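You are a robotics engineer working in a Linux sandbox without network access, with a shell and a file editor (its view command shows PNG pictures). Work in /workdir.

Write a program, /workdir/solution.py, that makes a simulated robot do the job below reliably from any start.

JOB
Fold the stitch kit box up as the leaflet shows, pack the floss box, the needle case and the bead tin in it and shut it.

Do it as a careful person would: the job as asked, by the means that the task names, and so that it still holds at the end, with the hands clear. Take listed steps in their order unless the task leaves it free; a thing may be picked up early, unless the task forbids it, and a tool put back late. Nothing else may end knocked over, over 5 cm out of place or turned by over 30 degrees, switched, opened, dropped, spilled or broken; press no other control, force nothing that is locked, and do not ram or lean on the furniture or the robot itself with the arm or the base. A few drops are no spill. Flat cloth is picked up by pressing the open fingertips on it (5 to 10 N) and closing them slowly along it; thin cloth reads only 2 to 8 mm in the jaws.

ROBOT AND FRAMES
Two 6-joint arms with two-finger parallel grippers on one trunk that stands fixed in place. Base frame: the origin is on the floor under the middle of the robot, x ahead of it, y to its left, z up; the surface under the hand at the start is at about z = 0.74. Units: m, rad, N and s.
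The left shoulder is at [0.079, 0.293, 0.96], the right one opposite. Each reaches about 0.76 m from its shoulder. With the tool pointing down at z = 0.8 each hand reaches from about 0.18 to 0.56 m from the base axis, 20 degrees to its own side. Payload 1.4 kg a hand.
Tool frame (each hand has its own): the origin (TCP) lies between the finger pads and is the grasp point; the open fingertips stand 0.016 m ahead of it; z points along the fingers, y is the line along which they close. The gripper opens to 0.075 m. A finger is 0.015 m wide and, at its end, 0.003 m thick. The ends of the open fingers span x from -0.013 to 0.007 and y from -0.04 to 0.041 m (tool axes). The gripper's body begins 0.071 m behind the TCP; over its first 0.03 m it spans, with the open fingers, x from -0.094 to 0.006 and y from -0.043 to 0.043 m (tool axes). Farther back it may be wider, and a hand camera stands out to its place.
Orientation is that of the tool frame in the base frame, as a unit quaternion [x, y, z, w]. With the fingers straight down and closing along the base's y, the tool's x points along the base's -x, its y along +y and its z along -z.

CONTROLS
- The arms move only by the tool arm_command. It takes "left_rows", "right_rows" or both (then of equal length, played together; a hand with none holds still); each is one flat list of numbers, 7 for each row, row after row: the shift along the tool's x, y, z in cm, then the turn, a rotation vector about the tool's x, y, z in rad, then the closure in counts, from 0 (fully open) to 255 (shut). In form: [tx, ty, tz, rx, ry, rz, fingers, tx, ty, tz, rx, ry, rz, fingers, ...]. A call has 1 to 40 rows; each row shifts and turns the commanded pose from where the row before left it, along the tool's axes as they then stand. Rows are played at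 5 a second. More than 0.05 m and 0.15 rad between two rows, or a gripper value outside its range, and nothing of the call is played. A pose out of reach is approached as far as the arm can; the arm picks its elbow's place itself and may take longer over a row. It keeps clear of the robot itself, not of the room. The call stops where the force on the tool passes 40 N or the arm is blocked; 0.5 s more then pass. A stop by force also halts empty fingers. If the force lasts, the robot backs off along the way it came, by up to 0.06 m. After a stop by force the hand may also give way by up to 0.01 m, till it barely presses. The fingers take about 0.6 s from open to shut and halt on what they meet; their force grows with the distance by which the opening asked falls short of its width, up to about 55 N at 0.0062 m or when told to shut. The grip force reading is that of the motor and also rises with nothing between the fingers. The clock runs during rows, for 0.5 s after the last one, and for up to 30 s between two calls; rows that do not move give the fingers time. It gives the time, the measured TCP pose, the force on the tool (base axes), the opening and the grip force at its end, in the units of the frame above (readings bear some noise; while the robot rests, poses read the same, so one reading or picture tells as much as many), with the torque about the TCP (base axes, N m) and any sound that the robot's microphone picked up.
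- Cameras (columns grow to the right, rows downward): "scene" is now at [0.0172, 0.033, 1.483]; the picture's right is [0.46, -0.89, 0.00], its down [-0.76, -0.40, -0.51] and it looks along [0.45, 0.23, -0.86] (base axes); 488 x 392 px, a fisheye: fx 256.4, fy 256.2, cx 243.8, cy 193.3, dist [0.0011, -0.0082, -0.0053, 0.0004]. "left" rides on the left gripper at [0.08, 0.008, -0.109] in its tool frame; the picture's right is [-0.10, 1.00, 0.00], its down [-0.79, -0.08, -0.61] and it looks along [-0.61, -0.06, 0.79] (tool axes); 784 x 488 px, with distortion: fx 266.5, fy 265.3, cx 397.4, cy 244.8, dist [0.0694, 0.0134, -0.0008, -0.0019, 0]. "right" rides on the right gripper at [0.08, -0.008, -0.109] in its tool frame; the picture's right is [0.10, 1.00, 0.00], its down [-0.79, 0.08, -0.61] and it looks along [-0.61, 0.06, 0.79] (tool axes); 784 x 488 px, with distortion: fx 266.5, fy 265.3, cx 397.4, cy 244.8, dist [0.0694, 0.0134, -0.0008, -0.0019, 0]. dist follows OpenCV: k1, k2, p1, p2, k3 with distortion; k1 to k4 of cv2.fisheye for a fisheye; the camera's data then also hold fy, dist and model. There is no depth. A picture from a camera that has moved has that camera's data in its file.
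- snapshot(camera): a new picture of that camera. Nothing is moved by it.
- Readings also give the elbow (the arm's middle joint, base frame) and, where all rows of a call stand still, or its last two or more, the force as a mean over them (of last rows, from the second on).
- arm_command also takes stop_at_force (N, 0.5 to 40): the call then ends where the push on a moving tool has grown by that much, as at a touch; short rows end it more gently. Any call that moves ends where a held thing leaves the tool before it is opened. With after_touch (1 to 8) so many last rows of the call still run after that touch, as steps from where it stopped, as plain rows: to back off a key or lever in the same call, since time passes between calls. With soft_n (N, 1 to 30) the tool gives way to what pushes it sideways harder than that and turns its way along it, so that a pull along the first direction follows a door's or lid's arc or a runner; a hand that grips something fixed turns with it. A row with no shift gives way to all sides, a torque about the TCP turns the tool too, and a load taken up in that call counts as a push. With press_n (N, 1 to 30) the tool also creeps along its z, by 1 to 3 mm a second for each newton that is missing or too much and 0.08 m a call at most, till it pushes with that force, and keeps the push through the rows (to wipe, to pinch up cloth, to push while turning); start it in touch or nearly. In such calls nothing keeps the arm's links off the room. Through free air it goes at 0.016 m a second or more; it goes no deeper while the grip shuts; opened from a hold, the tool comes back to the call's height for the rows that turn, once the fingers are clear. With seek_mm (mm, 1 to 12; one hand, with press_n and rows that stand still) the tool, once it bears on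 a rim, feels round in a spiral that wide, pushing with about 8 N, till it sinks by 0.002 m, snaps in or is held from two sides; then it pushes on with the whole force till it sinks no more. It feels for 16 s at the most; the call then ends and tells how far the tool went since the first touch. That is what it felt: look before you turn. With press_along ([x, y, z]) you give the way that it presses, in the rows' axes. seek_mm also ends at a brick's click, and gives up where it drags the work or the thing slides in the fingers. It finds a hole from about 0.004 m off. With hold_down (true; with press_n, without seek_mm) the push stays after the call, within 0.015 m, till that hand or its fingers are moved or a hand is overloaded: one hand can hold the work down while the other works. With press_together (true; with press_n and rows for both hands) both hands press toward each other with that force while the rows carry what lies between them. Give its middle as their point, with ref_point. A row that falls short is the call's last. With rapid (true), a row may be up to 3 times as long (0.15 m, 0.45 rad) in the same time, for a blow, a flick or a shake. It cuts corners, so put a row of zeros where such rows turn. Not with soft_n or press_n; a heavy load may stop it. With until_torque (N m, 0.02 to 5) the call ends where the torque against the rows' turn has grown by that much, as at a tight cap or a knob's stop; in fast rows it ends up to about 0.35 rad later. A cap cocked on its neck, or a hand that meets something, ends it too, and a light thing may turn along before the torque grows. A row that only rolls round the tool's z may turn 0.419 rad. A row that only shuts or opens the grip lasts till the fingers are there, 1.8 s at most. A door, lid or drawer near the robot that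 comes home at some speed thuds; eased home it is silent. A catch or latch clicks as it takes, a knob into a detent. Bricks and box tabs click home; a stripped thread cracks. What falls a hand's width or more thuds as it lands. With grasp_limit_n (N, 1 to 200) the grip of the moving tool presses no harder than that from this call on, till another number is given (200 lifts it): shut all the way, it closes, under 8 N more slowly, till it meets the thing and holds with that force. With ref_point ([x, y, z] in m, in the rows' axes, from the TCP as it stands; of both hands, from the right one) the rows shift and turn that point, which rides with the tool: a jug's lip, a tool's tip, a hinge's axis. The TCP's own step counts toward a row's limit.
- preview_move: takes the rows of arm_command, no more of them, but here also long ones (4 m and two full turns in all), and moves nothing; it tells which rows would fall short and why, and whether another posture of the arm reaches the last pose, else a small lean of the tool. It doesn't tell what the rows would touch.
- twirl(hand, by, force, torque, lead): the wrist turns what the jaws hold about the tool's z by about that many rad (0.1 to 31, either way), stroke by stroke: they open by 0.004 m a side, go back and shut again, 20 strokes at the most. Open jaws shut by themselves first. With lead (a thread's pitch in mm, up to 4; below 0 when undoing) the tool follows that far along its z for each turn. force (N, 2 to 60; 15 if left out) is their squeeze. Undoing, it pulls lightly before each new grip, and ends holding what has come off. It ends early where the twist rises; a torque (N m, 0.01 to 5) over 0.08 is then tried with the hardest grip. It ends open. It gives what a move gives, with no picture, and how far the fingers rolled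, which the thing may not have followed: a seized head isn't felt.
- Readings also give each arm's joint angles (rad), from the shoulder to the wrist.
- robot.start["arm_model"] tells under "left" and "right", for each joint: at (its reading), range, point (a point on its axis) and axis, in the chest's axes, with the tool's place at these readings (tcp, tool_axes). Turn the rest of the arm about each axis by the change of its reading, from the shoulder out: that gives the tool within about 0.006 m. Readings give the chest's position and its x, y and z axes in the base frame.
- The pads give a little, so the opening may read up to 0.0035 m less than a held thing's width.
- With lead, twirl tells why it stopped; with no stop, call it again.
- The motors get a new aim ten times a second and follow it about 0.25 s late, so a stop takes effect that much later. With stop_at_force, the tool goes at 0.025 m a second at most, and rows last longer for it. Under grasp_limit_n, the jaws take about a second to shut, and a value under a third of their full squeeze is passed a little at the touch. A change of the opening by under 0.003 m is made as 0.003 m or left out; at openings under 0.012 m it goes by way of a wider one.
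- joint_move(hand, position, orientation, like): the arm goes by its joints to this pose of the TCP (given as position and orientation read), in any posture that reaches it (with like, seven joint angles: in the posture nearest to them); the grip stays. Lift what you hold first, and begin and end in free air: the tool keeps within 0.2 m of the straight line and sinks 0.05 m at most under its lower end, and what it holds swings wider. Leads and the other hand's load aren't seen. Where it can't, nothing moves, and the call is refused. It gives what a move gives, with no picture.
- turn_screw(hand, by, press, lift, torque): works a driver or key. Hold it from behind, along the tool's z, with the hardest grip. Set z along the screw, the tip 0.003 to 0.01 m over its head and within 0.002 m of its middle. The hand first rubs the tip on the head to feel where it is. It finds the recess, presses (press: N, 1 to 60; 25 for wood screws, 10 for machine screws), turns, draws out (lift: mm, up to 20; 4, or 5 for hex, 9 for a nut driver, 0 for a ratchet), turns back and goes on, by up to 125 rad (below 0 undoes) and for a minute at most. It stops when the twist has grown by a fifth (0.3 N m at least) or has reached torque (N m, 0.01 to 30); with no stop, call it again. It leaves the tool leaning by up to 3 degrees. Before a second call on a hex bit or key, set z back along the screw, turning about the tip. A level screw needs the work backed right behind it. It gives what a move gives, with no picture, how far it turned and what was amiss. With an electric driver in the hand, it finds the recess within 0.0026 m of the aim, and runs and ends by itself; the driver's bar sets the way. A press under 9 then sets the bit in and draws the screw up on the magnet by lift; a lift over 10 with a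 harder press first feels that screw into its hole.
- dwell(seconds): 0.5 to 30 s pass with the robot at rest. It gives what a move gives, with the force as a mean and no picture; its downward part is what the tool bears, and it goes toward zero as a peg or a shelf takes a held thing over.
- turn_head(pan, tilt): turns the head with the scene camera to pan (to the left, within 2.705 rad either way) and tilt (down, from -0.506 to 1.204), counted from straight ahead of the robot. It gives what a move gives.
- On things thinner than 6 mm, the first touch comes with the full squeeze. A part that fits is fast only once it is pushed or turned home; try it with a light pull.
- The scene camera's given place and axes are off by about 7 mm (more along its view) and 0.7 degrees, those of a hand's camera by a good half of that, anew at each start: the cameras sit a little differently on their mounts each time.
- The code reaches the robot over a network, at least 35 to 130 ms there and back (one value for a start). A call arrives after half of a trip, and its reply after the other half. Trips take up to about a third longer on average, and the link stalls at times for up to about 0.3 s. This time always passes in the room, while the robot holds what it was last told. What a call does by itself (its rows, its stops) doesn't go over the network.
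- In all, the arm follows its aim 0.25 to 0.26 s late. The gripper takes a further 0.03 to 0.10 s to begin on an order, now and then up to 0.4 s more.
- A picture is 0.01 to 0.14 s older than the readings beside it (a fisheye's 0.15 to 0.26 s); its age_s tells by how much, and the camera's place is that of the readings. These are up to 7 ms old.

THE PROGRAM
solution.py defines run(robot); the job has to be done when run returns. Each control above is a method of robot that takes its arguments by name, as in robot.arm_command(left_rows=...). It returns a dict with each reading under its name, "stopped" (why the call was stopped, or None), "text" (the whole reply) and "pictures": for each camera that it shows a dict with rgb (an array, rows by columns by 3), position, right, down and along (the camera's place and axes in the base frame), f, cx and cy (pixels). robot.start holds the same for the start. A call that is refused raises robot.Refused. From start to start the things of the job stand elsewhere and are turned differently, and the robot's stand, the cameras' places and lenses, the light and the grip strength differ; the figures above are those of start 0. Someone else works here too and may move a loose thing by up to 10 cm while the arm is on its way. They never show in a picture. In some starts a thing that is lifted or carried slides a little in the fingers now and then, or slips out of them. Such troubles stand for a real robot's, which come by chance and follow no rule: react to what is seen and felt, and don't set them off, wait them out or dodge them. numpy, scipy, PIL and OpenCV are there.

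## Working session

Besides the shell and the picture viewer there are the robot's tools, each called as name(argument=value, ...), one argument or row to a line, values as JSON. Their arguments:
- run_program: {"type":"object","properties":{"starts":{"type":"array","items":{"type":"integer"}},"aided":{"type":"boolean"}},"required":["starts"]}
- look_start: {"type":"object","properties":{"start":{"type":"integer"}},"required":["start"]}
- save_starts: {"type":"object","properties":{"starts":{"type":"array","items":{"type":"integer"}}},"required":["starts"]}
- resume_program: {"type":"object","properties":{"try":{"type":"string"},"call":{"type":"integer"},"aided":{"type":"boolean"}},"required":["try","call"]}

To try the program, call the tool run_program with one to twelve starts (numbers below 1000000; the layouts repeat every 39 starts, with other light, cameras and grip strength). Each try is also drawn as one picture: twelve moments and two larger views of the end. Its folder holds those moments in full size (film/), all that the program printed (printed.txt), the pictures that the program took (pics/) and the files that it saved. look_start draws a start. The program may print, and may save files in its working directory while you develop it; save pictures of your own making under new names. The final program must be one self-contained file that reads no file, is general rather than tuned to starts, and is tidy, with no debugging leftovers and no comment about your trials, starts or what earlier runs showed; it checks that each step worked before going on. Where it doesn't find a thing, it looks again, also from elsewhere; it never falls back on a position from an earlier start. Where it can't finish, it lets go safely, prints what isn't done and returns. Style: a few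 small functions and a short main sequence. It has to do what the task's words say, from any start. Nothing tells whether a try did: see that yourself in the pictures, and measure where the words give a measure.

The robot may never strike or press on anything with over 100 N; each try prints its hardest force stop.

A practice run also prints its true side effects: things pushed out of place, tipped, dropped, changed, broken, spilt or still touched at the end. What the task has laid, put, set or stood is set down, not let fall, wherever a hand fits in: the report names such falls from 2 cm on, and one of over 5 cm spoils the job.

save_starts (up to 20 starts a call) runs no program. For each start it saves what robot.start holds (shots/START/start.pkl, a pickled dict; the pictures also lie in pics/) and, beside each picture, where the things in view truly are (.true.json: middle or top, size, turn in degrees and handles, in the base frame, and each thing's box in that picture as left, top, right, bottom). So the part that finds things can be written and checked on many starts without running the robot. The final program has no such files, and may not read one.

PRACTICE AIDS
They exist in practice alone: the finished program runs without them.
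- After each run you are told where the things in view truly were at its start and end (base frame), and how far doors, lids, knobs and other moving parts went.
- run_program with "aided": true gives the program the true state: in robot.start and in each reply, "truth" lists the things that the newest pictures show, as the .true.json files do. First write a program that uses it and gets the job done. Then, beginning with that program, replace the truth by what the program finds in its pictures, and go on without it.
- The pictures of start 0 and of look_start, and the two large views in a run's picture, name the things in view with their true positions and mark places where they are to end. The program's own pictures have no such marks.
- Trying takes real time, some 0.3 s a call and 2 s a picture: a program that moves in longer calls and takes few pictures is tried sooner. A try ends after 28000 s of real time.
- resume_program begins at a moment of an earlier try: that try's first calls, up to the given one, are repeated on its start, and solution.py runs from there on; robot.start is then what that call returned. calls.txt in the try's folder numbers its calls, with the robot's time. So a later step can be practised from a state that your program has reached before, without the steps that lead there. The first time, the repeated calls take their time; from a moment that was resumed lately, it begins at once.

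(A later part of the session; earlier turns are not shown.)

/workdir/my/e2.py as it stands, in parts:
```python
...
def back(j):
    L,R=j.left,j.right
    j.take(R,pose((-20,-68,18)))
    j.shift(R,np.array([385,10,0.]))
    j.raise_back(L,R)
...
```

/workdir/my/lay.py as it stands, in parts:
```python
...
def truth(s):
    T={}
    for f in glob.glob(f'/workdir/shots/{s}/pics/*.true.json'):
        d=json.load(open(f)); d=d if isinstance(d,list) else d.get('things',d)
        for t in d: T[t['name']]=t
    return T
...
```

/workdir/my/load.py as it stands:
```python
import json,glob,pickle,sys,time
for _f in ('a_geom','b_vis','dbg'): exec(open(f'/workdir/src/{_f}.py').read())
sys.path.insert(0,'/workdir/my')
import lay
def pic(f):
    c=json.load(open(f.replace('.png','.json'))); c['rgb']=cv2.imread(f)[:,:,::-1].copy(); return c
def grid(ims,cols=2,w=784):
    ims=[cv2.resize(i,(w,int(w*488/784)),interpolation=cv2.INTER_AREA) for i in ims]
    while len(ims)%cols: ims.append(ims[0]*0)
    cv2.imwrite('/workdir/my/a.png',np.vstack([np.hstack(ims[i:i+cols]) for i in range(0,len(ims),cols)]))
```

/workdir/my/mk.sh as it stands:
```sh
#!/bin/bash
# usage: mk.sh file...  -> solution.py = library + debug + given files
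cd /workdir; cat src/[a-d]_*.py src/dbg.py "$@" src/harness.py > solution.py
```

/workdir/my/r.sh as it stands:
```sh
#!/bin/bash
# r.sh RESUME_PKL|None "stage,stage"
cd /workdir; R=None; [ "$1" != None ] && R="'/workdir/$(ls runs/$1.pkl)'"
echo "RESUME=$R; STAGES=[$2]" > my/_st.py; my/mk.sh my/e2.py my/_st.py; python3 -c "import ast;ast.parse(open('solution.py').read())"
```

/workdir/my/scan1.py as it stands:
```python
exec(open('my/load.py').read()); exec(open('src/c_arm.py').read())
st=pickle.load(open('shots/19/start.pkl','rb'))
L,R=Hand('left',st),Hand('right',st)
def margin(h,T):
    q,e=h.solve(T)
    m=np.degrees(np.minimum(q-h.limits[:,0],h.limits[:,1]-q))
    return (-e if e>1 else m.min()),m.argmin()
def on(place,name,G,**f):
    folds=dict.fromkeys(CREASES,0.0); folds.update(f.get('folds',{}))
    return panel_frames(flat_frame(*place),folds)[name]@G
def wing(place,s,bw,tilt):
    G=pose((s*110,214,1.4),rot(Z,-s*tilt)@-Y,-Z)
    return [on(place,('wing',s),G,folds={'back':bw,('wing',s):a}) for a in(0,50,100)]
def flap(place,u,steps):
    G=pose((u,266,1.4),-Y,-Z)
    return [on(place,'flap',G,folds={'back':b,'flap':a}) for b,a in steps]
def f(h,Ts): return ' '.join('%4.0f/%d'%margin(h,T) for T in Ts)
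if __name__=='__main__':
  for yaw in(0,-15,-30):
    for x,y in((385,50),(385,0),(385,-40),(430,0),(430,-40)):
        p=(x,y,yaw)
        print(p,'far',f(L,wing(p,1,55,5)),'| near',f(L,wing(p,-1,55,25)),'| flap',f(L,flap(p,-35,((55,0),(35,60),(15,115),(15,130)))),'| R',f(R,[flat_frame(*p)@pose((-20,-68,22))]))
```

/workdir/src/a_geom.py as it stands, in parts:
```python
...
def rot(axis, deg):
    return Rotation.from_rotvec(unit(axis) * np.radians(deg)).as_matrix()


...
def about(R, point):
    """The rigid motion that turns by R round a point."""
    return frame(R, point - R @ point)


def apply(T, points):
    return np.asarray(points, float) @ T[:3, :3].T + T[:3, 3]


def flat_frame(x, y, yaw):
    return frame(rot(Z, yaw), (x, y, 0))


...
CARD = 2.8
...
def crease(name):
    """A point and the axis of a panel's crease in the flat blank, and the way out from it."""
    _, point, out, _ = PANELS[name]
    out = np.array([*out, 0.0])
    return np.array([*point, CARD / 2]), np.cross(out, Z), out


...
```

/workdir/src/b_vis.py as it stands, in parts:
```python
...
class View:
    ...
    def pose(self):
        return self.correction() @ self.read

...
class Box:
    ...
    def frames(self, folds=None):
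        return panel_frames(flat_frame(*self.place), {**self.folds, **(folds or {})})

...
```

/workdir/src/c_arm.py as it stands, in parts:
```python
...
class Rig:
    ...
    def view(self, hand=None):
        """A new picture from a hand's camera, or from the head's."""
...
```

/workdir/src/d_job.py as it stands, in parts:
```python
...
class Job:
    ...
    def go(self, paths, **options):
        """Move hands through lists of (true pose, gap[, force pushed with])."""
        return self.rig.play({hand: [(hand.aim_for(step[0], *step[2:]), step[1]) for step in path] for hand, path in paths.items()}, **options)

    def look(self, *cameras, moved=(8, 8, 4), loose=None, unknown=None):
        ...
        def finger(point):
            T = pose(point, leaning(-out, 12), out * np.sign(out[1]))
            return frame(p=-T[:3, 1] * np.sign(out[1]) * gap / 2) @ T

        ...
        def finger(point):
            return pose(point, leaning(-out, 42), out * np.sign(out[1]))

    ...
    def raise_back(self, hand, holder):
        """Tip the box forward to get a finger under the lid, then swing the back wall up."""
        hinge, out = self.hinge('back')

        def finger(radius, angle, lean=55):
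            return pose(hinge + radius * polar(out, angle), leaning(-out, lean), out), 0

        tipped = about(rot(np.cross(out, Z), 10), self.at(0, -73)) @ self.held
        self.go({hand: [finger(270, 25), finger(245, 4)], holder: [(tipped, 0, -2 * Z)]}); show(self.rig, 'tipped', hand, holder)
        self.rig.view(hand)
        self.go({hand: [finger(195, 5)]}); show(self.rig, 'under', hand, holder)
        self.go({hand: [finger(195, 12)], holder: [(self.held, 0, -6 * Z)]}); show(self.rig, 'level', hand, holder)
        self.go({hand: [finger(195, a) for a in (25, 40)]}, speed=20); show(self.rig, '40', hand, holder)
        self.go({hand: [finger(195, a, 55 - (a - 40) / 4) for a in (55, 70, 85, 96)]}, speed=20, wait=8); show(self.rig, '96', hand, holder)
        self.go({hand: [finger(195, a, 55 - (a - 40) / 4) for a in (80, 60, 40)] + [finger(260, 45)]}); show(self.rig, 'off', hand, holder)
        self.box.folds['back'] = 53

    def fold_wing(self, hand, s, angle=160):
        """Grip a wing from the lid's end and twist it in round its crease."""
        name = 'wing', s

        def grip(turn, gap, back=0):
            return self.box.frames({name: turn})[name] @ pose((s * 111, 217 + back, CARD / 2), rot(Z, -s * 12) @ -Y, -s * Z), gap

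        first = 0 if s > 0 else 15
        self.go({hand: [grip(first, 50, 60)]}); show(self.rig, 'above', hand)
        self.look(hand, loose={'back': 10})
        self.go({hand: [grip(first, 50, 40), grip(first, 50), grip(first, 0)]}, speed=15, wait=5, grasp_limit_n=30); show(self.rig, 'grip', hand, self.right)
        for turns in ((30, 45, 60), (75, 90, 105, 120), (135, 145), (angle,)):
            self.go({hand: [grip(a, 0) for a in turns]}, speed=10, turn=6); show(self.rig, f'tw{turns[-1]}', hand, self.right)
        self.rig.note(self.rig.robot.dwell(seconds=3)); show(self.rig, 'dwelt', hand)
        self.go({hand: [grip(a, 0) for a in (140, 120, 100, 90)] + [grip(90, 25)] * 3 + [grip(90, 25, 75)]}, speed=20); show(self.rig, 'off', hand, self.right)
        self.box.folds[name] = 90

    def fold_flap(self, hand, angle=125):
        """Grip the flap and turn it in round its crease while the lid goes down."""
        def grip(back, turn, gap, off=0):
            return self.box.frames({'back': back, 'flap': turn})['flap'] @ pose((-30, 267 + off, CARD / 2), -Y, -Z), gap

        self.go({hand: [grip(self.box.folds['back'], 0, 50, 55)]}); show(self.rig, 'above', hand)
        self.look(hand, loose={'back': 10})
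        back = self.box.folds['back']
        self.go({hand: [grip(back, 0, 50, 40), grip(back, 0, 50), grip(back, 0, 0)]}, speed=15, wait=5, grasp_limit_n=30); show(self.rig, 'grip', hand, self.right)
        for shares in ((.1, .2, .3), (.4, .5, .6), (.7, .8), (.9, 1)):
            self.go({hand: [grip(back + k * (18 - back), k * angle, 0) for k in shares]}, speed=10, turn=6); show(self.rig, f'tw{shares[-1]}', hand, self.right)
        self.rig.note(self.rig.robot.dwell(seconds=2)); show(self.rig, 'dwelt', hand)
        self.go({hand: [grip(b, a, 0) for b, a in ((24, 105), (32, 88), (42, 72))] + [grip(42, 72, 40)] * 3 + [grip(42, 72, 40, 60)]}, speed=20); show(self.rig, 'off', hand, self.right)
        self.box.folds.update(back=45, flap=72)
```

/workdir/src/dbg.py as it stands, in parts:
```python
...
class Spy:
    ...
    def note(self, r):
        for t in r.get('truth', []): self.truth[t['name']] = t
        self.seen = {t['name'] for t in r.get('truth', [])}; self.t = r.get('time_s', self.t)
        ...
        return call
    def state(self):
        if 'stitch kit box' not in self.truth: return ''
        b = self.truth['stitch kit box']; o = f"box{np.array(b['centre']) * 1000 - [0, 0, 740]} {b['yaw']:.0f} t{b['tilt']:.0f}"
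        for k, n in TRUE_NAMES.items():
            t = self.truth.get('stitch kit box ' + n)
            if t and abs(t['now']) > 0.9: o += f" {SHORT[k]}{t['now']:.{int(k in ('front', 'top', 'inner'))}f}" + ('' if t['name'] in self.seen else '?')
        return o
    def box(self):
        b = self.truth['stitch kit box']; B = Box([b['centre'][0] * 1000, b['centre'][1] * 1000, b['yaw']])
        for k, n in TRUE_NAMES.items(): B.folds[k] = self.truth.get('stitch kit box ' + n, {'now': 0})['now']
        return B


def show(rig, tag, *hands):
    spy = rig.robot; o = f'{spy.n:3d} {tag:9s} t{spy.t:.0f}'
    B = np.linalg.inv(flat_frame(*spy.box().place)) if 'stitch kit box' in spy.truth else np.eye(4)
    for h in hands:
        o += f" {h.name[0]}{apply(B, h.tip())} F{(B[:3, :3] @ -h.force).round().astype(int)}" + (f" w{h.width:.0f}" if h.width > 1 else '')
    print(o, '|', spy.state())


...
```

resume_program(
  try="040_start19",
  call=166,
  aided=true,
)

```text
start 19: the program ran to its end; ended at 388 s after 42 calls; force stops 0; side effects: hw box front is still touched; hw box inner is still touched; picture: runs/044_start19/film.png
truly, at the start (base frame, m): stitch kit box middle [0.433, 0.048, 0.741], turned -1.0 degrees; floss box middle [0.342, -0.232, 0.75], turned 161.0 degrees; stitch kit box inside top [0.433, 0.05, 0.743], turned -1.0 degrees; needle case middle [0.529, -0.203, 0.748], turned -123.0 degrees; bead tin middle [0.316, -0.334, 0.749], turned -19.0 degrees; stitch kit box left side middle [0.322, 0.049, 0.741], turned to 0.0 degrees (shut 90.0, open 0.0); stitch kit box left front ear middle [0.321, -0.049, 0.741], turned to -0.0 degrees (shut 90.0, open 0.0); stitch kit box left back ear middle [0.323, 0.144,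 0.741], turned to 0.0 degrees (shut 90.0, open 0.0); stitch kit box front wall middle [0.432, -0.048, 0.741], turned to -0.0 degrees (shut 90.0, open 0.0); stitch kit box wall top middle [0.432, -0.075, 0.741], turned to -0.0 degrees (shut 90.0, open 0.0); stitch kit box back wall middle [0.434, 0.144, 0.741], turned to -0.0 degrees (shut 90.0, open 0.0); stitch kit box inner wall middle [0.432, -0.102, 0.741], turned to 0.0 degrees (shut 90.0, open 0.0); stitch kit box left lid wing middle [0.334, 0.238, 0.741], turned to 0.0 degrees (shut 90.0, open 0.0); stitch kit box lid middle [0.435, 0.234, 0.741], turned to 0.0 degrees (shut 90.0, open 0.0); stitch kit box right side middle [0.544, 0.047, 0.741], turned to 0.0 degrees (shut 90.0, open 0.0); stitch kit box right front ear middle [0.543, -0.051, 0.741], turned to -0.0 degrees (shut 90.0, open 0.0)
truly, at the end (base frame, m): stitch kit box middle [0.386, 0.04, 0.741], turned 1.0 degrees; floss box middle [0.342, -0.232, 0.75], turned 161.0 degrees; stitch kit box inside top [0.386, 0.042, 0.743], turned 1.0 degrees; needle case middle [0.529, -0.203, 0.748], turned -123.0 degrees; bead tin middle [0.316, -0.334, 0.749], turned -19.0 degrees; stitch kit box inner wall middle [0.387, -0.025, 0.766], turned to 93.8 degrees (shut 90.0, open 0.0); stitch kit box front wall middle [0.388, -0.032, 0.766], turned to 90.0 degrees (shut 90.0, open 0.0); stitch kit box wall top middle [0.388, -0.028, 0.79], turned to 86.8 degrees (shut 90.0, open 0.0); stitch kit box left front ear middle [0.331, -0.029, 0.765], turned to 89.6 degrees (shut 90.0, open 0.0); stitch kit box left side middle [0.3, 0.038, 0.766], turned to 90.6 degrees (shut 90.0, open 0.0); stitch kit box right side middle [0.473, 0.041, 0.766], turned to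 89.2 degrees (shut 90.0, open 0.0); stitch kit box left back ear middle [0.326, 0.109, 0.765], turned to 85.5 degrees (shut 90.0, open 0.0); stitch kit box lid flap middle [0.383, 0.296, 0.82], turned to 1.3 degrees (shut 90.0, open 0.0); stitch kit box lid middle [0.384, 0.217, 0.787], turned to -1.3 degrees (shut 90.0, open 0.0); stitch kit box right back ear middle [0.445, 0.109, 0.766], turned to 89.6 degrees (shut 90.0, open 0.0); stitch kit box back wall middle [0.385, 0.133, 0.751], turned to 24.0 degrees (shut 90.0, open 0.0)
truly, parts that move: stitch kit box left side turns from 90 (shut) to 0 (open) degrees: 0 at the start, 0 to 91.3 on the way, 90.6 at the end; stitch kit box left front ear turns from 90 (shut) to 0 (open) degrees: -0 at the start, -0 to 89.7 on the way, 89.6 at the end; stitch kit box left back ear turns from 90 (shut) to 0 (open) degrees: 0 at the start, 0 to 89.3 on the way, 85.5 at the end; stitch kit box front wall turns from 90 (shut) to 0 (open) degrees: -0 at the start, -0 to 90.5 on the way, 90 at the end; stitch kit box wall top turns from 90 (shut) to 0 (open) degrees: -0 at the start, -0 to 86.8 on the way, 86.8 at the end; stitch kit box back wall turns from 90 (shut) to 0 (open) degrees: -0 at the start, -0.8 to 83.5 on the way, 24 at the end; stitch kit box inner wall turns from 90 (shut) to 0 (open) degrees: 0 at the start, 0 to 102.3 on the way, 93.8 at the end; stitch kit box left lid wing turns from 90 (shut) to 0 (open) degrees: 0 at the start, 0 to 0.1 on the way, 0.1 at the end
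```

```bash
cd /workdir; sed -E 's/FW[0-9.]+\?? WT[0-9.]+\?? IW[0-9.]+\??//; s/ (LS|RS|LFE|RFE)(89|90|91)\??//g' runs/044_start19/log.txt
```

```text
===== back
168 look n169 place[388.9  56.5   0.6] r[-1.2 -0.2 -3.9  0.2 -2.3 -2.8] | box[389.  61.   2.] -1 t0  LBE85 RBE90
169 gripped   t298 r[-18.2 -71.8  16.6] F[-2 -1 -1] w9 | box[389.  60.   2.] -1 t0  LBE85 RBE90
170 shifted   t299 r[-18.4 -73.1  15.1] F[-5 -4 -4] w9 | box[386.  19.   2.] -1 t0  LBE85 RBE90
171 tipped    t302 l[ -7.3 312.5  20.6] F[ 3  1 -1] r[-17.7 -73.3  14.5] F[-2 -2 -1] w9 | box[386.  14.  13.] -1 t9  LBE85 RBE90
173 under     t303 l[ -5.7 262.6  17.4] F[-4 -2  2] r[-17.7 -73.4  14.5] F[-2 -2 -1] w9 | box[386.  14.  13.] -1 t9  LBE85 RBE90
174 level     t304 l[ -6.9 261.3  38.5] F[-2 -2  1] r[-19.9 -71.5  15.2] F[-4  0 -6] w9 | box[388.  13.   3.] -1 t2  LID6 LBE85 RBE90
175 40        t306 l[ -6.9 225.6 120.7] F[-2 -3  2] r[-20.  -71.8  15. ] F[ 0  2 -7] w9 | box[388.  13.   4.] -1 t2  LID15 FL3 LBE85 RBE90
176 96        t310 l[ -5.8  51.2 196.9] F[ 2 -1  0] r[-20.1 -72.1  15. ] F[ 1  2 -6] w9 | box[388.  13.   3.] -1 t2  BW84 LID12 FL2 LBE89 RBE90?
177 off       t313 l[ -9.6 252.2 181.3] F[2 2 1] r[-20.2 -71.1  15. ] F[ 1  2 -5] w9 | box[388.  12.   3.] -1 t1  BW35 LID2 FL2 LBE86 RBE90
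##### back call 177 t313 None box[388.  12.   3.] -1 t1  BW35 LID2 FL2 LBE86 RBE90
===== wing1
178 shifted   t315 r[-18.  -72.4  15.2] F[ 8 -1 -2] w9 | box[407. -25.   1.] 28 t0  BW35 LID1 FL1 LBE86 RBE90
179 above     t317 l[104.8 194.6 165.1] F[-6  1  0] w50 | box[407. -25.   1.] 28 t0  BW35 LID1 FL1 LBE86 RBE90
180 look n58 place[410.4 -30.   28.6] BW53 l[-0.8 -6.6 -0.8 -0.1 -3.8  1. ] | box[407. -25.   1.] 28 t0  BW35? LID1? FL1 LBE86 RBE90
181 grip      t322 l[109.6 155.8 117.5] F[ 0 -1  0] r[-17.8 -72.2  15.4] F[ 3 -1 -4] w9 | box[407. -25.   1.] 28 t0  BW35? LID1 FL1 LBE86 RBE90?
182 tw60      t325 l[ 95.7 134.8 131.4] F[-2  0  0] r[-17.7 -72.2  15.4] F[ 3  0 -4] w9 | box[407. -25.   1.] 28 t0  BW35? LID1 FL1 LBE86 RBE90?
183 tw120     t328 l[ 66.  134.5 132.8] F[-4  4  0] r[-17.7 -72.2  15.4] F[ 2 -1 -4] w9 | box[407. -25.   1.] 28 t0  BW35? LID1 FL1 LBE86 RBE90?
184 tw145     t329 l[ 56.6 141.3 127. ] F[-3  4  0] r[-17.7 -72.2  15.4] F[ 4 -1 -4] w9 | box[407. -25.   1.] 28 t0  BW35? LID1 FL1 LBE86 RBE90?
185 tw160     t330 l[ 53.4 146.5 122.5] F[-2  3 -1] r[-17.7 -72.2  15.4] F[ 3  0 -4] w9 | box[407. -25.   1.] 28 t0  BW35? LID1 FL1 LBE86 RBE90?
186 dwelt     t334 l[ 53.4 146.6 122.3] F[-1  2  0] | box[407. -25.   1.] 28 t0  BW35? LID1 FL1 LBE86 RBE90?
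187 off       t338 l[ 78.9 176.4 191.8] F[-4  3  0] w25 r[-17.6 -72.3  15.4] F[ 3  1 -4] w9 | box[407. -25.   1.] 28 t0  BW35? LID1? FL1 LBE86 RBE90
##### wing1 call 187 t338 None box[407. -25.   1.] 28 t0  BW35? LID1? FL1 LBE86 RBE90
===== wing2
188 shifted   t340 r[-19.2 -71.5  15.4] F[ 2  0 -4] w9 | box[445. -31.   2.] 28 t0  BW35? LID1? FL1 LBE86 RBE90
189 above     t343 l[-104.2  184.5  171.1] F[-1  1  0] w50 | box[445. -31.   2.] 28 t0  BW35? LID1? FL1 LBE86 RBE90
190 look n66 place[451.9 -32.6  26.5] BW53 l[-2.5 -7.   1.6 -3.4 -2.4 -1.7] | box[445. -31.   2.] 28 t0  BW35? LID1? FL1 LBE86 RBE90
191 grip      t348 l[-100.8  151.6  122.9] F[0 1 0] r[-19.1 -71.6  15.6] F[ 3  0 -4] w9 | box[445. -31.   2.] 28 t0  BW35? LID1 FL1 LBE86 RBE90?
192 tw60      t351 l[-86.9 139.  133.2] F[ 0 -2  0] r[-19.1 -71.6  15.6] F[ 3 -1 -4] w9 | box[445. -31.   2.] 28 t0  BW35? LID1 FL1 LBE86 RBE90?
193 tw120     t354 l[-58.7 137.2 133.4] F[ 3 -4  1] r[-19.1 -71.6  15.5] F[ 3 -1 -4] w9 | box[445. -31.   2.] 28 t0  BW35? LID1 FL1 LBE86 RBE90?
194 tw145     t355 l[-48.9 142.7 129.6] F[ 2 -2 -1] r[-19.  -71.6  15.6] F[ 3 -1 -3] w9 | box[445. -31.   2.] 28 t0  BW35? LID1 FL1 LBE86 RBE90?
195 tw160     t356 l[-44.3 148.  125.2] F[ 0  1 -1] r[-19.  -71.6  15.6] F[ 3 -1 -3] w9 | box[445. -31.   2.] 28 t0  BW35? LID1 FL1 LBE86 RBE90?
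196 dwelt     t360 l[-44.3 148.1 125.1] F[-1  1  0] | box[445. -31.   1.] 28 t0  BW35? LID1 FL1 LBE86 RBE90?
197 off       t364 l[-75.5 177.8 193.5] F[0 1 1] w25 r[-17.8 -72.   15.6] F[ 2 -1 -4] w9 | box[445. -31.   1.] 27 t0  BW35? LID1? FL1 LBE86 RBE90
##### wing2 call 197 t364 None box[445. -31.   1.] 27 t0  BW35? LID1? FL1 LBE86 RBE90
===== flap
199 shifted   t369 r[-19.3 -70.7  16.2] F[-7 -3 -3] w9 | box[387.  40.   2.] 1 t0  BW34 LID1? FL1 LBE86 RBE90
200 above     t370 l[-26.8 228.4 201.8] F[-7 -1  0] w50 | box[387.  40.   2.] 1 t0  BW34 LID1? FL1 LBE86 RBE90
201 look n128 place[384.2  39.9   0.6] BW53 l[-0.9  0.3  1.1  0.9 -3.9 -0.4] | box[387.  40.   2.] 1 t0  BW34 LID1 FL1 LBE86 RBE90
202 grip      t376 l[-32.1 190.9 157.6] F[0 0 0] r[-20.  -70.9  16.1] F[-3  0 -5] w9 | box[387.  40.   2.] 1 t0  BW34 LID1 FL1 LBE86 RBE90
203 tw0.3     t377 l[-33.4 208.4 137.8] F[3 0 1] r[-20.1 -70.9  16.1] F[-4  0 -4] w9 | box[387.  40.   2.] 1 t0  BW34? LID1 FL1 LBE86 RBE90
204 tw0.6     t379 l[-31.2 223.4 112.1] F[-3  1 -1] r[-20.1 -70.8  16.1] F[-3 -1 -5] w9 | box[387.  40.   1.] 1 t0  BW34? LID1 FL1 LBE86 RBE90
205 tw0.8     t380 l[-31.9 230.1  89.9] F[ 1 -1 -2] r[-20.1 -70.8  16.1] F[-3  0 -5] w9 | box[387.  40.   1.] 1 t0  BW28 FL1 LBE86 RBE90?
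206 tw1       t382 l[-32.1 233.3  67.5] F[ 6 -6 -2] r[-20.2 -70.8  16.1] F[-2  1 -5] w9 | box[387.  40.   1.] 1 t0  BW20 LID-1 FL1 LBE86 RBE90?
207 dwelt     t384 l[-32.1 233.3  67.6] F[ 2 -2  0] | box[387.  40.   1.] 1 t0  BW20 LID-1 FL1 LBE86 RBE90?
208 off       t388 l[-31.8 179.7 188.2] F[ 2 -2  2] w40 r[-19.3 -70.7  16.1] F[-2 -1 -5] w9 | box[386.  40.   1.] 1 t0  BW24 LID-1 FL1 LBE86 RBE90
##### flap call 208 t388 None box[386.  40.   1.] 1 t0  BW24 LID-1 FL1 LBE86 RBE90
```

```bash
cd /workdir; python3 - <<'E'
s=open('src/d_job.py').read()
a=s.index("        self.go({hand: [finger(195, a) for a in (25, 40)]}")
b=s.index("    def fold_flap")
s=s[:a]+'''        self.go({hand: [finger(r, a) for r, a in ((190, 25), (180, 40), (165, 55))]}, speed=20); show(self.rig, '55', hand, holder)
        self.go({hand: [finger(r, a) for r, a in ((130, 67), (90, 76), (60, 84))] + [(*finger(50, 86), -6 * out)]}, speed=15); show(self.rig, '90', hand, holder)
        self.rig.note(self.rig.robot.dwell(seconds=6)); self.rig.view(); show(self.rig, 'dwelt', hand, holder)
        self.go({hand: [finger(r, a) for r, a in ((90, 72), (130, 62), (170, 48), (200, 36), (255, 36), (280, 50, 45))]}); show(self.rig, 'off', hand, holder)
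        self.box.folds['back'] = 42

    def fold_wing(self, hand, s, angle=160):
        """Grip a wing from the lid's end and twist it in round its crease."""
        name = 'wing', s

        def grip(turn, gap, off=0):
            back = np.interp(turn, (15, 70), (self.box.folds['back'], 55))
            return self.box.frames({name: turn, 'back': back})[name] @ pose((s * 111, 217 + off, CARD / 2), rot(Z, -s * 12) @ -Y, -s * Z), gap

        first = 0 if s > 0 else 15
        self.go({hand: [grip(first, 60, 70)]}); show(self.rig, 'above', hand)
        self.look(None, hand, unknown='back')
        self.go({hand: [grip(first, 60, 40), grip(first, 60), grip(first, 0)]}, speed=15, wait=5, grasp_limit_n=30); show(self.rig, 'grip', hand, self.right)
        for turns in ((30, 45, 60), (75, 90, 105, 120), (135, 145), (angle,)):
            self.go({hand: [grip(a, 0) for a in turns]}, speed=10, turn=6); self.rig.view(); show(self.rig, f'tw{turns[-1]}', hand, self.right)
        self.rig.note(self.rig.robot.dwell(seconds=3)); show(self.rig, 'dwelt', hand)
        self.go({hand: [grip(a, 0) for a in (140, 120, 100, 90)] + [grip(90, 25)] * 3 + [grip(90, 25, 75)]}, speed=20); self.rig.view(); show(self.rig, 'off', hand, self.right)
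        self.box.folds[name] = 90

'''+s[b:]
s=s.replace("""        self.look(hand, loose={'back': 10})
        back =""","""        self.look(None, hand, unknown='back')
        back =""")
open('src/d_job.py','w').write(s)
s=open('src/dbg.py').read()
s=s.replace("if t and abs(t['now']) > 0.9: o +=","if t and abs(t['now']) > 0.9 and not (self.locked and k not in ('back', 'lid', 'flap') and k[0] != 'wing' and abs(t['now'] - 90) < 5): o +=")
s=s.replace("    def state(self):\n","    def state(self):\n        self.locked = self.truth.get('stitch kit box back wall', {'now': 0})['now'] > 5\n")
open('src/dbg.py','w').write(s)
E
my/r.sh 040_start19/seat3 back,wing1,wing2,flap
```

```text
(no output)
```

resume_program(
  try="040_start19",
  call=166,
  aided=true,
)

```text
start 19: the program ran to its end; ended at 316 s after 12 calls; force stops 0; side effects: hw box front is still touched; hw box inner is still touched; hw box lid is still touched; picture: runs/045_start19/film.png
truly, at the start (base frame, m): stitch kit box middle [0.433, 0.048, 0.741], turned -1.0 degrees; floss box middle [0.342, -0.232, 0.75], turned 161.0 degrees; stitch kit box inside top [0.433, 0.05, 0.743], turned -1.0 degrees; needle case middle [0.529, -0.203, 0.748], turned -123.0 degrees; bead tin middle [0.316, -0.334, 0.749], turned -19.0 degrees; stitch kit box left side middle [0.322, 0.049, 0.741], turned to 0.0 degrees (shut 90.0, open 0.0); stitch kit box left front ear middle [0.321, -0.049, 0.741], turned to -0.0 degrees (shut 90.0, open 0.0); stitch kit box left back ear middle [0.323, 0.144, 0.741], turned to 0.0 degrees (shut 90.0, open 0.0); stitch kit box front wall middle [0.432, -0.048, 0.741], turned to -0.0 degrees (shut 90.0, open 0.0); stitch kit box wall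 top middle [0.432, -0.075, 0.741], turned to -0.0 degrees (shut 90.0, open 0.0); stitch kit box back wall middle [0.434, 0.144, 0.741], turned to -0.0 degrees (shut 90.0, open 0.0); stitch kit box inner wall middle [0.432, -0.102, 0.741], turned to 0.0 degrees (shut 90.0, open 0.0); stitch kit box left lid wing middle [0.334, 0.238, 0.741], turned to 0.0 degrees (shut 90.0, open 0.0); stitch kit box lid middle [0.435, 0.234, 0.741], turned to 0.0 degrees (shut 90.0, open 0.0); stitch kit box right side middle [0.544, 0.047, 0.741], turned to 0.0 degrees (shut 90.0, open 0.0); stitch kit box right front ear middle [0.543, -0.051, 0.741], turned to -0.0 degrees (shut 90.0, open 0.0)
truly, at the end (base frame, m): stitch kit box middle [0.388, 0.011, 0.742], turned -2.0 degrees; floss box middle [0.342, -0.232, 0.75], turned 161.0 degrees; stitch kit box inside top [0.388, 0.012, 0.744], turned -2.0 degrees; needle case middle [0.529, -0.203, 0.748], turned -123.0 degrees; bead tin middle [0.316, -0.334, 0.749], turned -19.0 degrees; stitch kit box lid middle [0.39, 0.086, 0.803], turned to 118.7 degrees (shut 90.0, open 0.0); stitch kit box inner wall middle [0.386, -0.055, 0.766], turned to 94.1 degrees (shut 90.0, open 0.0); stitch kit box front wall middle [0.386, -0.061, 0.766], turned to 89.9 degrees (shut 90.0, open 0.0); stitch kit box wall top middle [0.386, -0.058, 0.79], turned to 86.5 degrees (shut 90.0, open 0.0); stitch kit box left front ear middle [0.329, -0.056, 0.765], turned to 89.6 degrees (shut 90.0, open 0.0); stitch kit box back wall middle [0.391, 0.106, 0.748], turned to 11.4 degrees (shut 90.0, open 0.0); stitch kit box left back ear middle [0.331, 0.083, 0.766], turned to 85.0 degrees (shut 90.0, open 0.0); stitch kit box right back ear middle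 [0.45, 0.077, 0.767], turned to 89.7 degrees (shut 90.0, open 0.0); stitch kit box lid flap middle [0.389, 0.03, 0.868], turned to 1.3 degrees (shut 90.0, open 0.0); stitch kit box left lid wing middle [0.29, 0.087, 0.805], turned to 0.1 degrees (shut 90.0, open 0.0); stitch kit box left side middle [0.302, 0.013, 0.766], turned to 91.2 degrees (shut 90.0, open 0.0)
truly, parts that move: stitch kit box left side turns from 90 (shut) to 0 (open) degrees: 0 at the start, 0 to 91.3 on the way, 91.2 at the end; stitch kit box left front ear turns from 90 (shut) to 0 (open) degrees: -0 at the start, -0 to 89.6 on the way, 89.6 at the end; stitch kit box left back ear turns from 90 (shut) to 0 (open) degrees: 0 at the start, 0 to 85 on the way, 85 at the end; stitch kit box front wall turns from 90 (shut) to 0 (open) degrees: -0 at the start, -0 to 90.3 on the way, 89.9 at the end; stitch kit box wall top turns from 90 (shut) to 0 (open) degrees: -0 at the start, -0 to 86.6 on the way, 86.5 at the end; stitch kit box back wall turns from 90 (shut) to 0 (open) degrees: -0 at the start, -0.8 to 11.7 on the way, 11.4 at the end; stitch kit box inner wall turns from 90 (shut) to 0 (open) degrees: 0 at the start, 0 to 94.1 on the way, 94.1 at the end; stitch kit box left lid wing turns from 90 (shut) to 0 (open) degrees: 0 at the start, 0 to 0.1 on the way, 0.1 at the end
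CRASH
```

```bash
cd /workdir; tail -n +7 runs/045_start19/log.txt
```

```text
174 level     t304 l[ -6.8 261.6  38. ] F[-2 -2  2] r[-19.8 -71.4  14.8] F[ 4  4 -7] w9 | box[388.  12.   3.] -1 t1 FW90.0 WT86.5 IW94.1 LID6 LS91 LFE90? LBE85 RS89 RFE90? RBE90
175 55        t306 l[ -8.  172.9 133.9] F[-2 -4  1] r[-18.8 -71.3  15. ] F[ 2  3 -7] w9 | box[388.  11.   3.] -2 t1 FW90.3 WT86.6 IW94.0 LID43 FL1 LS91 LFE90? LBE85 RS89 RFE90? RBE90
176 90        t309 l[-3.4 65.1 62.8] F[ 5 -2 -2] r[-18.8 -71.4  15. ] F[ 3  2 -6] w9 | box[388.  11.   2.] -2 t1 BW12 LID118 FL1 LBE85
178 dwelt     t316 l[-3.9 63.8 62.9] F[ 1 -2  0] r[-18.8 -71.5  15. ] F[ 2  2 -6] w9 | box[388.  11.   2.] -2 t0 BW11 LID119 FL1 LBE85
Traceback (most recent call last):
  File "solution.py", line 965, in run
    print('=====', st.__name__); ok = st(j); spy = j.rig.robot
                                      ~~^^^
  File "solution.py", line 938, in back
    j.raise_back(L,R)
    ~~~~~~~~~~~~^^^^^
  File "solution.py", line 765, in raise_back
    self.go({hand: [finger(r, a) for r, a in ((90, 72), (130, 62), (170, 48), (200, 36), (255, 36), (280, 50, 45))]}); show(self.rig, 'off', hand, holder)
                                     ^^^^
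ValueError: too many values to unpack (expected 2)
```

```bash
cd /workdir; cat > my/scan3.py <<'E'
exec(open('my/scan1.py').read().split("if __name__")[0])
for p in((385,10,0),(385,-20,0),(385,-20,10),(430,-20,10),(430,-40,10)):
  for u in(-20,-40):
    B=flat_frame(*p); G=B@pose((u,-68,18))
    print(p,u,f(R,[about(rot(-B[:3,0],a),apply(B,(0,71.6,0)))@G for a in(0,20,30,35,40)]))
E
python3 my/scan3.py
python3 - <<'E'
s=open('src/d_job.py').read()
s=s.replace('''        tipped = about(''','''        tips = [(about(rot(np.cross(Z, out), a), hinge - 3 * Z) @ self.held, 0, (0.1 * a - 1) * Z) for a in (10, 20, 32)]
        self.go({holder: tips}, speed=15, wait=5); self.rig.view(); show(self.rig, 'backward', holder)
        self.go({holder: tips[::-1] + [(self.held, 0)]}, speed=20); self.rig.view(); show(self.rig, 'level', holder)
        tipped = about(''')
s=s.replace("rot(np.cross(out, Z), 10)","rot(np.cross(out, Z), 6)").replace("(255, 36), (280, 50, 45))","(255, 36), (280, 50))")
s=s.replace("show(self.rig, '55',","self.rig.view(); show(self.rig, '55',")
open('src/d_job.py','w').write(s)
E
sed -i 's/j.shift(R,np.array(\[385,10,0.\]))/j.shift(R,np.array([385,-20,5.]))/' my/e2.py; my/r.sh 040_start19/seat3 back,wing1,wing2,flap
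```

```text
(385, 10, 0) -20   43/3   10/3 -121/3 -102/2 -134/2
(385, 10, 0) -40   45/3   13/3  -68/3 -134/3 -129/3
(385, -20, 0) -20   45/3   16/3  -27/3 -145/3 -109/3
(385, -20, 0) -40   48/3   18/3   -3/3  -95/3 -133/3
(385, -20, 10) -20   43/3   19/3    2/3  -66/3 -108/3
(385, -20, 10) -40   46/3   22/3    6/3  -24/3 -147/3
(430, -20, 10) -20   36/3   11/3  -87/3  -66/2  -94/2
(430, -20, 10) -40   40/3   16/3  -17/3  -91/3  -94/2
(430, -40, 10) -20   38/3   15/3  -18/3 -116/3  -84/2
(430, -40, 10) -40   42/3   19/3    3/3  -47/3  -83/3
```

resume_program(
  try="040_start19",
  call=166,
  aided=true,
)

```text
start 19: the program ran to its end; ended at 399 s after 63 calls; force stops 0; side effects: hw box front is still touched; hw box inner is still touched; picture: runs/046_start19/film.png
truly, at the start (base frame, m): stitch kit box middle [0.433, 0.048, 0.741], turned -1.0 degrees; floss box middle [0.342, -0.232, 0.75], turned 161.0 degrees; stitch kit box inside top [0.433, 0.05, 0.743], turned -1.0 degrees; needle case middle [0.529, -0.203, 0.748], turned -123.0 degrees; bead tin middle [0.316, -0.334, 0.749], turned -19.0 degrees; stitch kit box left side middle [0.322, 0.049, 0.741], turned to 0.0 degrees (shut 90.0, open 0.0); stitch kit box left front ear middle [0.321, -0.049, 0.741], turned to -0.0 degrees (shut 90.0, open 0.0); stitch kit box left back ear middle [0.323, 0.144, 0.741], turned to 0.0 degrees (shut 90.0, open 0.0); stitch kit box front wall middle [0.432, -0.048, 0.741], turned to -0.0 degrees (shut 90.0, open 0.0); stitch kit box wall top middle [0.432, -0.075, 0.741], turned to -0.0 degrees (shut 90.0, open 0.0); stitch kit box back wall middle [0.434, 0.144, 0.741], turned to -0.0 degrees (shut 90.0, open 0.0); stitch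 kit box inner wall middle [0.432, -0.102, 0.741], turned to 0.0 degrees (shut 90.0, open 0.0); stitch kit box left lid wing middle [0.334, 0.238, 0.741], turned to 0.0 degrees (shut 90.0, open 0.0); stitch kit box lid middle [0.435, 0.234, 0.741], turned to 0.0 degrees (shut 90.0, open 0.0); stitch kit box right side middle [0.544, 0.047, 0.741], turned to 0.0 degrees (shut 90.0, open 0.0); stitch kit box right front ear middle [0.543, -0.051, 0.741], turned to -0.0 degrees (shut 90.0, open 0.0)
truly, at the end (base frame, m): stitch kit box middle [0.392, 0.038, 0.741], turned -1.0 degrees; floss box middle [0.342, -0.232, 0.75], turned 161.0 degrees; stitch kit box inside top [0.392, 0.04, 0.743], turned -1.0 degrees; needle case middle [0.529, -0.203, 0.748], turned -123.0 degrees; bead tin middle [0.316, -0.334, 0.749], turned -19.0 degrees; stitch kit box inner wall middle [0.392, -0.027, 0.766], turned to 93.9 degrees (shut 90.0, open 0.0); stitch kit box front wall middle [0.391, -0.034, 0.766], turned to 90.3 degrees (shut 90.0, open 0.0); stitch kit box wall top middle [0.392, -0.03, 0.79], turned to 86.7 degrees (shut 90.0, open 0.0); stitch kit box left front ear middle [0.335, -0.03, 0.765], turned to 89.8 degrees (shut 90.0, open 0.0); stitch kit box left side middle [0.306, 0.039, 0.766], turned to 91.1 degrees (shut 90.0, open 0.0); stitch kit box right side middle [0.479, 0.037, 0.766], turned to 89.2 degrees (shut 90.0, open 0.0); stitch kit box lid flap middle [0.394, 0.278, 0.835], turned to 0.0 degrees (shut 90.0, open 0.0); stitch kit box left back ear middle [0.334, 0.109, 0.765], turned to 85.2 degrees (shut 90.0, open 0.0); stitch kit box right back ear middle [0.453, 0.106, 0.766], turned to 89.6 degrees (shut 90.0, open 0.0); stitch kit box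 lid middle [0.394, 0.21, 0.782], turned to 37.4 degrees (shut 90.0, open 0.0); stitch kit box left lid wing middle [0.294, 0.213, 0.784], turned to 1.2 degrees (shut 90.0, open 0.0)
truly, parts that move: stitch kit box left side turns from 90 (shut) to 0 (open) degrees: 0 at the start, 0 to 91.3 on the way, 91.1 at the end; stitch kit box left front ear turns from 90 (shut) to 0 (open) degrees: -0 at the start, -0 to 89.8 on the way, 89.8 at the end; stitch kit box left back ear turns from 90 (shut) to 0 (open) degrees: 0 at the start, 0 to 85.3 on the way, 85.2 at the end; stitch kit box front wall turns from 90 (shut) to 0 (open) degrees: -0 at the start, -0 to 90.5 on the way, 90.3 at the end; stitch kit box wall top turns from 90 (shut) to 0 (open) degrees: -0 at the start, -0 to 87.2 on the way, 86.7 at the end; stitch kit box back wall turns from 90 (shut) to 0 (open) degrees: -0 at the start, -0.6 to 15.5 on the way, 0.2 at the end; stitch kit box inner wall turns from 90 (shut) to 0 (open) degrees: 0 at the start, 0 to 94.1 on the way, 93.9 at the end; stitch kit box left lid wing turns from 90 (shut) to 0 (open) degrees: 0 at the start, 0 to 1.6 on the way, 1.2 at the end
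```

```bash
cd /workdir; tail -n +4 runs/046_start19/log.txt
```

```text
170 shifted   t299 r[-18.8 -72.8  14.2] F[-1 -2 -4] w9 | box[386. -11.   2.] 4 t0 FW89.5 WT86.5 IW94.1 LS91 LFE90? LBE85 RS89 RFE90? RBE90
   >>171 right hand out of reach, approached as far as the arm can: row 8 (row 8: joint 4 at its end (1 is at the shoulder); short by 0.012 m and 0.07 rad)
172 backward  t301 r[-19.  -59.8  88.2] F[-5 -2  0] w9 | box[383.  -3.  43.] 4 t25 BW14 LID10 LBE85 LLW2
   >>173 right hand out of reach, approached as far as the arm can: row 1 (row 1: joint 4 at its end (1 is at the shoulder); short by 0.01 m and 0.087 rad)
174 level     t302 r[-19.1 -59.7  87.8] F[8 8 0] w9 | box[383.  -3.  43.] 4 t25 BW15 LID10 LBE85 LLW2
175 tipped    t305 l[ -5.5 319.5  20. ] F[ 3  2 -3] r[-18.9 -72.5  14.6] F[-2 -2 -2] w9 | box[385. -23.   6.] 4 t4 FW89.5 WT86.8 IW93.7 LS91 LFE90? LBE85 LLW1 RS89 RFE90? RBE90
177 under     t306 l[ -6.6 271.8  15.8] F[-3 -4  3] r[-18.4 -73.1  14.3] F[-4 -2 -1] w9 | box[385. -23.   6.] 4 t4 FW89.5 WT86.8 IW93.8 LS91 LFE90? LBE85 LLW1 RS89 RFE90? RBE90
178 level     t307 l[ -5.8 269.8  37.7] F[-2 -2  3] r[-20.2 -70.7  14.4] F[ 3  3 -5] w9 | box[386. -24.   2.] 4 t0 FW90.0 WT86.8 IW93.8 LID5 LS91 LFE90? LBE85 LLW1 RS89 RFE90? RBE90
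180 55        t310 l[ -6.  176.6 130.7] F[ 1 -2  0] r[-19.  -70.8  14.5] F[ 2  2 -4] w9 | box[386. -26.   2.] 3 t0 FW90.4 WT86.8 IW93.8 LID42 FL2 LS91 LFE90? LBE85 LLW1 RS89 RFE90? RBE90
181 90        t313 l[ 0.  72.3 59.9] F[ 4 -3 -2] r[-19.  -70.8  14.5] F[ 1  1 -6] w9 | box[386. -26.   1.] 3 t0 BW16 LID110 FL1 LLW1
183 dwelt     t319 l[-0.  72.1 59.9] F[ 1 -2 -1] r[-19.  -70.8  14.5] F[ 2  2 -6] w9 | box[386. -26.   1.] 3 t0 BW15 LID111 FL1 LLW1
184 off       t323 l[-10.3 258.1 210.5] F[1 0 1] r[-19.  -70.8  14.5] F[ 1  1 -5] w9 | box[386. -26.   1.] 3 t0 FW90.4 WT86.8 IW93.8 BW4 LID60 FL1 LS91 LFE90? LBE85 LLW1 RS89 RFE90? RBE90
##### back call 184 t323 None box[386. -26.   1.] 3 t0 FW90.4 WT86.8 IW93.8 BW4 LID60 FL1 LS91 LFE90? LBE85 LLW1 RS89 RFE90? RBE90
===== wing1
185 shifted   t324 r[-19.4 -72.3  14.7] F[11  0 -4] w9 | box[408. -29.   2.] 29 t0 FW90.1 WT86.7 IW93.9 BW3 LID59 FL1 LS91 LFE90? LBE85 LLW1? RS89 RFE90? RBE90
186 above     t325 l[109.3 231.9 148.2] F[ 0  0 -2] w60 | box[409. -29.   1.] 29 t0 FW90.1 WT86.7 IW93.9 BW3 LID59 FL1 LS91 LFE90? LBE85 LLW1? RS89 RFE90? RBE90
188 look n269 place[407.8 -31.5  28.9] BW37 h[-0.2  1.2 -6.2  0.1 -0.   0.1] l[-0.6 -5.8 -1.5  0.6 -3.5  0.7] | box[409. -29.   1.] 29 t0 FW90.1 WT86.7 IW93.9 BW3 LID59? FL1 LS91 LFE90? LBE85 LLW1? RS89 RFE90 RBE90
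189 grip      t332 l[109.7 186.5  88.4] F[0 0 0] r[-19.1 -71.8  15. ] F[ 4  0 -2] w9 | box[409. -29.   1.] 29 t0 FW90.0 WT86.7 IW93.9 BW3? LID59 FL1 LS91 LFE90? LBE85 LLW1? RS89 RFE90 RBE90
191 tw60      t335 l[ 93.9 140.6 128.8] F[-5  3  0] r[-19.1 -71.8  15. ] F[ 1  0 -3] w9 | box[409. -29.   1.] 29 t0 FW90.0 WT86.7 IW93.9 BW3? LID59 FL1 LS91 LFE90? LBE85 LLW1? RS89 RFE90 RBE90
193 tw120     t338 l[ 64.7 132.4 134.7] F[-3  3  0] r[-19.1 -71.8  15. ] F[ 2 -1 -3] w9 | box[409. -29.   1.] 29 t0 FW90.0 WT86.7 IW93.9 BW3? LID59 FL1 LS91 LFE90? LBE85 LLW1? RS89 RFE90 RBE90
195 tw145     t339 l[ 56.7 140.  129.5] F[0 0 0] r[-19.1 -71.7  15. ] F[ 3 -1 -4] w9 | box[409. -29.   1.] 29 t0 FW90.0 WT86.7 IW93.9 BW3? LID59 FL1 LS91 LFE90? LBE85 LLW1? RS89 RFE90 RBE90
197 tw160     t341 l[ 53.1 145.6 126. ] F[-2  4  0] r[-19.1 -71.8  15. ] F[ 2 -1 -4] w9 | box[409. -29.   1.] 29 t0 FW90.0 WT86.7 IW93.9 BW3? LID59 FL1 LS91 LFE90? LBE85 LLW1? RS89 RFE90 RBE90
198 dwelt     t344 l[ 53.  145.7 125.8] F[-1  1  0] | box[409. -29.   1.] 29 t0 FW90.0 WT86.7 IW93.9 BW3? LID59 FL1 LS91 LFE90? LBE85 LLW1? RS89 RFE90 RBE90
200 off       t349 l[ 79.3 172.4 195.6] F[-1  2  1] w25 r[-19.  -71.8  15. ] F[ 3  0 -4] w9 | box[409. -29.   1.] 29 t0 FW90.0 WT86.7 IW93.9 BW3 LID59? FL1 LS91 LFE90? LBE85 LLW1? RS89 RFE90 RBE90
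##### wing1 call 200 t349 None box[409. -29.   1.] 29 t0 FW90.0 WT86.7 IW93.9 BW3 LID59? FL1 LS91 LFE90? LBE85 LLW1? RS89 RFE90 RBE90
===== wing2
201 shifted   t350 r[-18.3 -71.9  15.2] F[ 5  0 -4] w9 | box[448. -33.   1.] 28 t0 FW90.0 WT86.7 IW93.9 BW3 LID59 FL1 LS91 LFE90? LBE85 LLW1? RS89 RFE90 RBE90
202 above     t354 l[-105.4  236.8  138.3] F[ 0  1 -1] w60 | box[449. -33.   1.] 28 t0 FW90.0 WT86.7 IW93.9 BW3 LID59? FL1 LS91 LFE90? LBE85 LLW1 RS89 RFE90 RBE90
204 look n254 place[448. -35.  28.] BW41 h[-0.2  1.2 -6.2  0.1 -0.   0.1] l[-3.2 -5.1  0.4 -4.5 -2.4 -2.6] | box[449. -33.   1.] 28 t0 FW90.0 WT86.7 IW93.9 BW3 LID59 FL1 LS91 LFE90? LBE85 LLW1 RS89 RFE90? RBE90
   >>205 left hand out of reach, approached as far as the arm can: row 6 (row 6: the arm would meet the robot's body; short by 0.007 m and 0.0 rad)
205 grip      t356 l[-112.   181.4  106.4] F[ 0 -2  0] w60 r[-19.1 -71.5  15.4] F[ 5 -1 -3] w9 | box[449. -33.   1.] 28 t0 FW90.0 WT86.7 IW93.9 BW3 LID59 FL1 LS91 LFE90? LBE85 LLW1 RS89 RFE90? RBE90
207 tw60      t359 l[-98.5 138.5 134.4] F[1 2 0] w11 r[-19.  -71.6  15.4] F[ 4  0 -3] w9 | box[449. -33.   1.] 28 t0 FW90.0 WT86.7 IW93.9 BW3 LID59 FL1 LS91 LFE90? LBE85 LLW1 RS89 RFE90? RBE90
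209 tw120     t362 l[-69.4 131.9 136.9] F[ 1 -1  0] r[-19.  -71.6  15.4] F[ 5 -1 -3] w9 | box[449. -33.   1.] 28 t0 FW90.0 WT86.7 IW93.9 BW3 LID59 FL1 LS91 LFE90? LBE85 LLW1 RS89 RFE90? RBE90
211 tw145     t364 l[-59.5 137.3 133.4] F[ 0  0 -1] r[-19.  -71.6  15.4] F[ 5  0 -2] w9 | box[449. -33.   1.] 28 t0 FW90.0 WT86.7 IW93.9 BW3 LID59 FL1 LS91 LFE90? LBE85 LLW1 RS89 RFE90? RBE90
213 tw160     t365 l[-56.5 143.7 126.5] F[1 0 0] r[-19.  -71.5  15.4] F[ 5 -1 -4] w9 | box[449. -33.   1.] 28 t0 FW90.0 WT86.7 IW93.9 BW3 LID59 FL1 LS91 LFE90? LBE85 LLW1 RS89 RFE90? RBE90
214 dwelt     t369 l[-56.5 143.7 126.6] F[0 2 1] | box[449. -33.   1.] 28 t0 FW90.0 WT86.7 IW93.9 BW3 LID59 FL1 LS91 LFE90? LBE85 LLW1 RS89 RFE90? RBE90
216 off       t373 l[-84.6 171.5 198.5] F[1 1 3] w25 r[-19.  -71.6  15.4] F[ 5  0 -4] w9 | box[449. -33.   1.] 28 t0 FW90.0 WT86.7 IW93.9 BW3 LID59 FL1 LS91 LFE90? LBE85 LLW1 RS89 RFE90? RBE90
##### wing2 call 216 t373 None box[449. -33.   1.] 28 t0 FW90.0 WT86.7 IW93.9 BW3 LID59 FL1 LS91 LFE90? LBE85 LLW1 RS89 RFE90? RBE90
===== flap
218 shifted   t378 r[-18.9 -70.6  15.3] F[ 0  1 -5] w9 | box[392.  36.   1.] 0 t0 FW90.5 WT86.7 IW93.9 BW3 LID59 FL1 LS91 LFE90? LBE85 LLW1 RS89 RFE90? RBE90
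219 above     t380 l[-34.4 268.8 169.2] F[ 0  0 -2] w50 | box[392.  36.   1.] 0 t0 FW90.5 WT86.7 IW93.9 BW3 LID59 FL1 LS91 LFE90? LBE85 LLW1 RS89 RFE90? RBE90
221 look n169 place[391.8  37.3   1.9] BW52 h[-0.2  1.2 -6.2  0.1 -0.   0.1] l[ 0.9 -4.5  0.5 -5.3 -2.1  1.3] | box[392.  36.   1.] 0 t0 FW90.5 WT86.7 IW93.9 BW3 LID59 FL1 LS91 LFE90? LBE85 LLW1 RS89 RFE90? RBE90
222 grip      t386 l[-36.  191.1 156.8] F[ 2 -1 -1] w2 r[-19.1 -70.4  15.6] F[-4 -1 -5] w9 | box[392.  36.   1.] 0 t0 FW90.5 WT86.7 IW93.9 BW3 LID60 FL-2 LS91 LFE90? LBE85 LLW1 RS89 RFE90? RBE90
223 tw0.3     t388 l[-36.  212.1 142.5] F[-1 -2 -4] w2 r[-19.1 -70.4  15.5] F[-4 -1 -5] w9 | box[392.  36.   1.] 0 t0 FW90.5 WT86.7 IW93.9 LID53 FL13 LS91 LFE90? LBE85 LLW1 RS89 RFE90? RBE90
   >>224 stopped in row 5 (left hand): the held thing left the tool; the commanded pose is now the measured one
225 tw0.6     t390 l[-38.2 220.6 111.3] F[ 0  0 -1] r[-20.1 -69.8  15.7] F[-2  1 -4] w9 | box[392.  37.   1.] 0 t0 FW90.3 WT86.7 IW93.9 LID45 LS91 LFE90? LBE85 LLW1 RS89 RFE90? RBE90
226 tw0.8     t392 l[-38.4 227.1  89.9] F[ 3 -2 -1] r[-20.1 -69.7  15.8] F[-2  1 -3] w9 | box[392.  37.   1.] 0 t0 FW90.3 WT86.7 IW93.9 LID37 LS91 LFE90? LBE85 LLW1 RS89 RFE90? RBE90
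227 tw1       t393 l[-37.4 230.3  67.4] F[-2  0  1] r[-20.3 -70.4  15.8] F[-1  1 -4] w9 | box[392.  38.   1.] 0 t0 FW90.3 WT86.7 IW93.9 LID25 LS91 LFE90? LBE85 LLW1 RS89 RFE90? RBE90?
228 dwelt     t396 l[-37.3 230.2  67.4] F[ 1 -1 -1] | box[392.  38.   1.] 0 t0 FW90.3 WT86.7 IW93.9 LID26 LS91 LFE90? LBE85 LLW1 RS89 RFE90? RBE90?
229 off       t399 l[-38.2 175.2 188. ] F[ 3 -2  2] w40 r[-19.  -70.4  15.7] F[-1  1 -4] w9 | box[392.  38.   1.] -1 t0 FW90.3 WT86.7 IW93.9 LID37 LS91 LFE90? LBE85 LLW1 RS89 RFE90? RBE90
##### flap call 229 t399 None box[392.  38.   1.] -1 t0 FW90.3 WT86.7 IW93.9 LID37 LS91 LFE90? LBE85 LLW1 RS89 RFE90? RBE90
```

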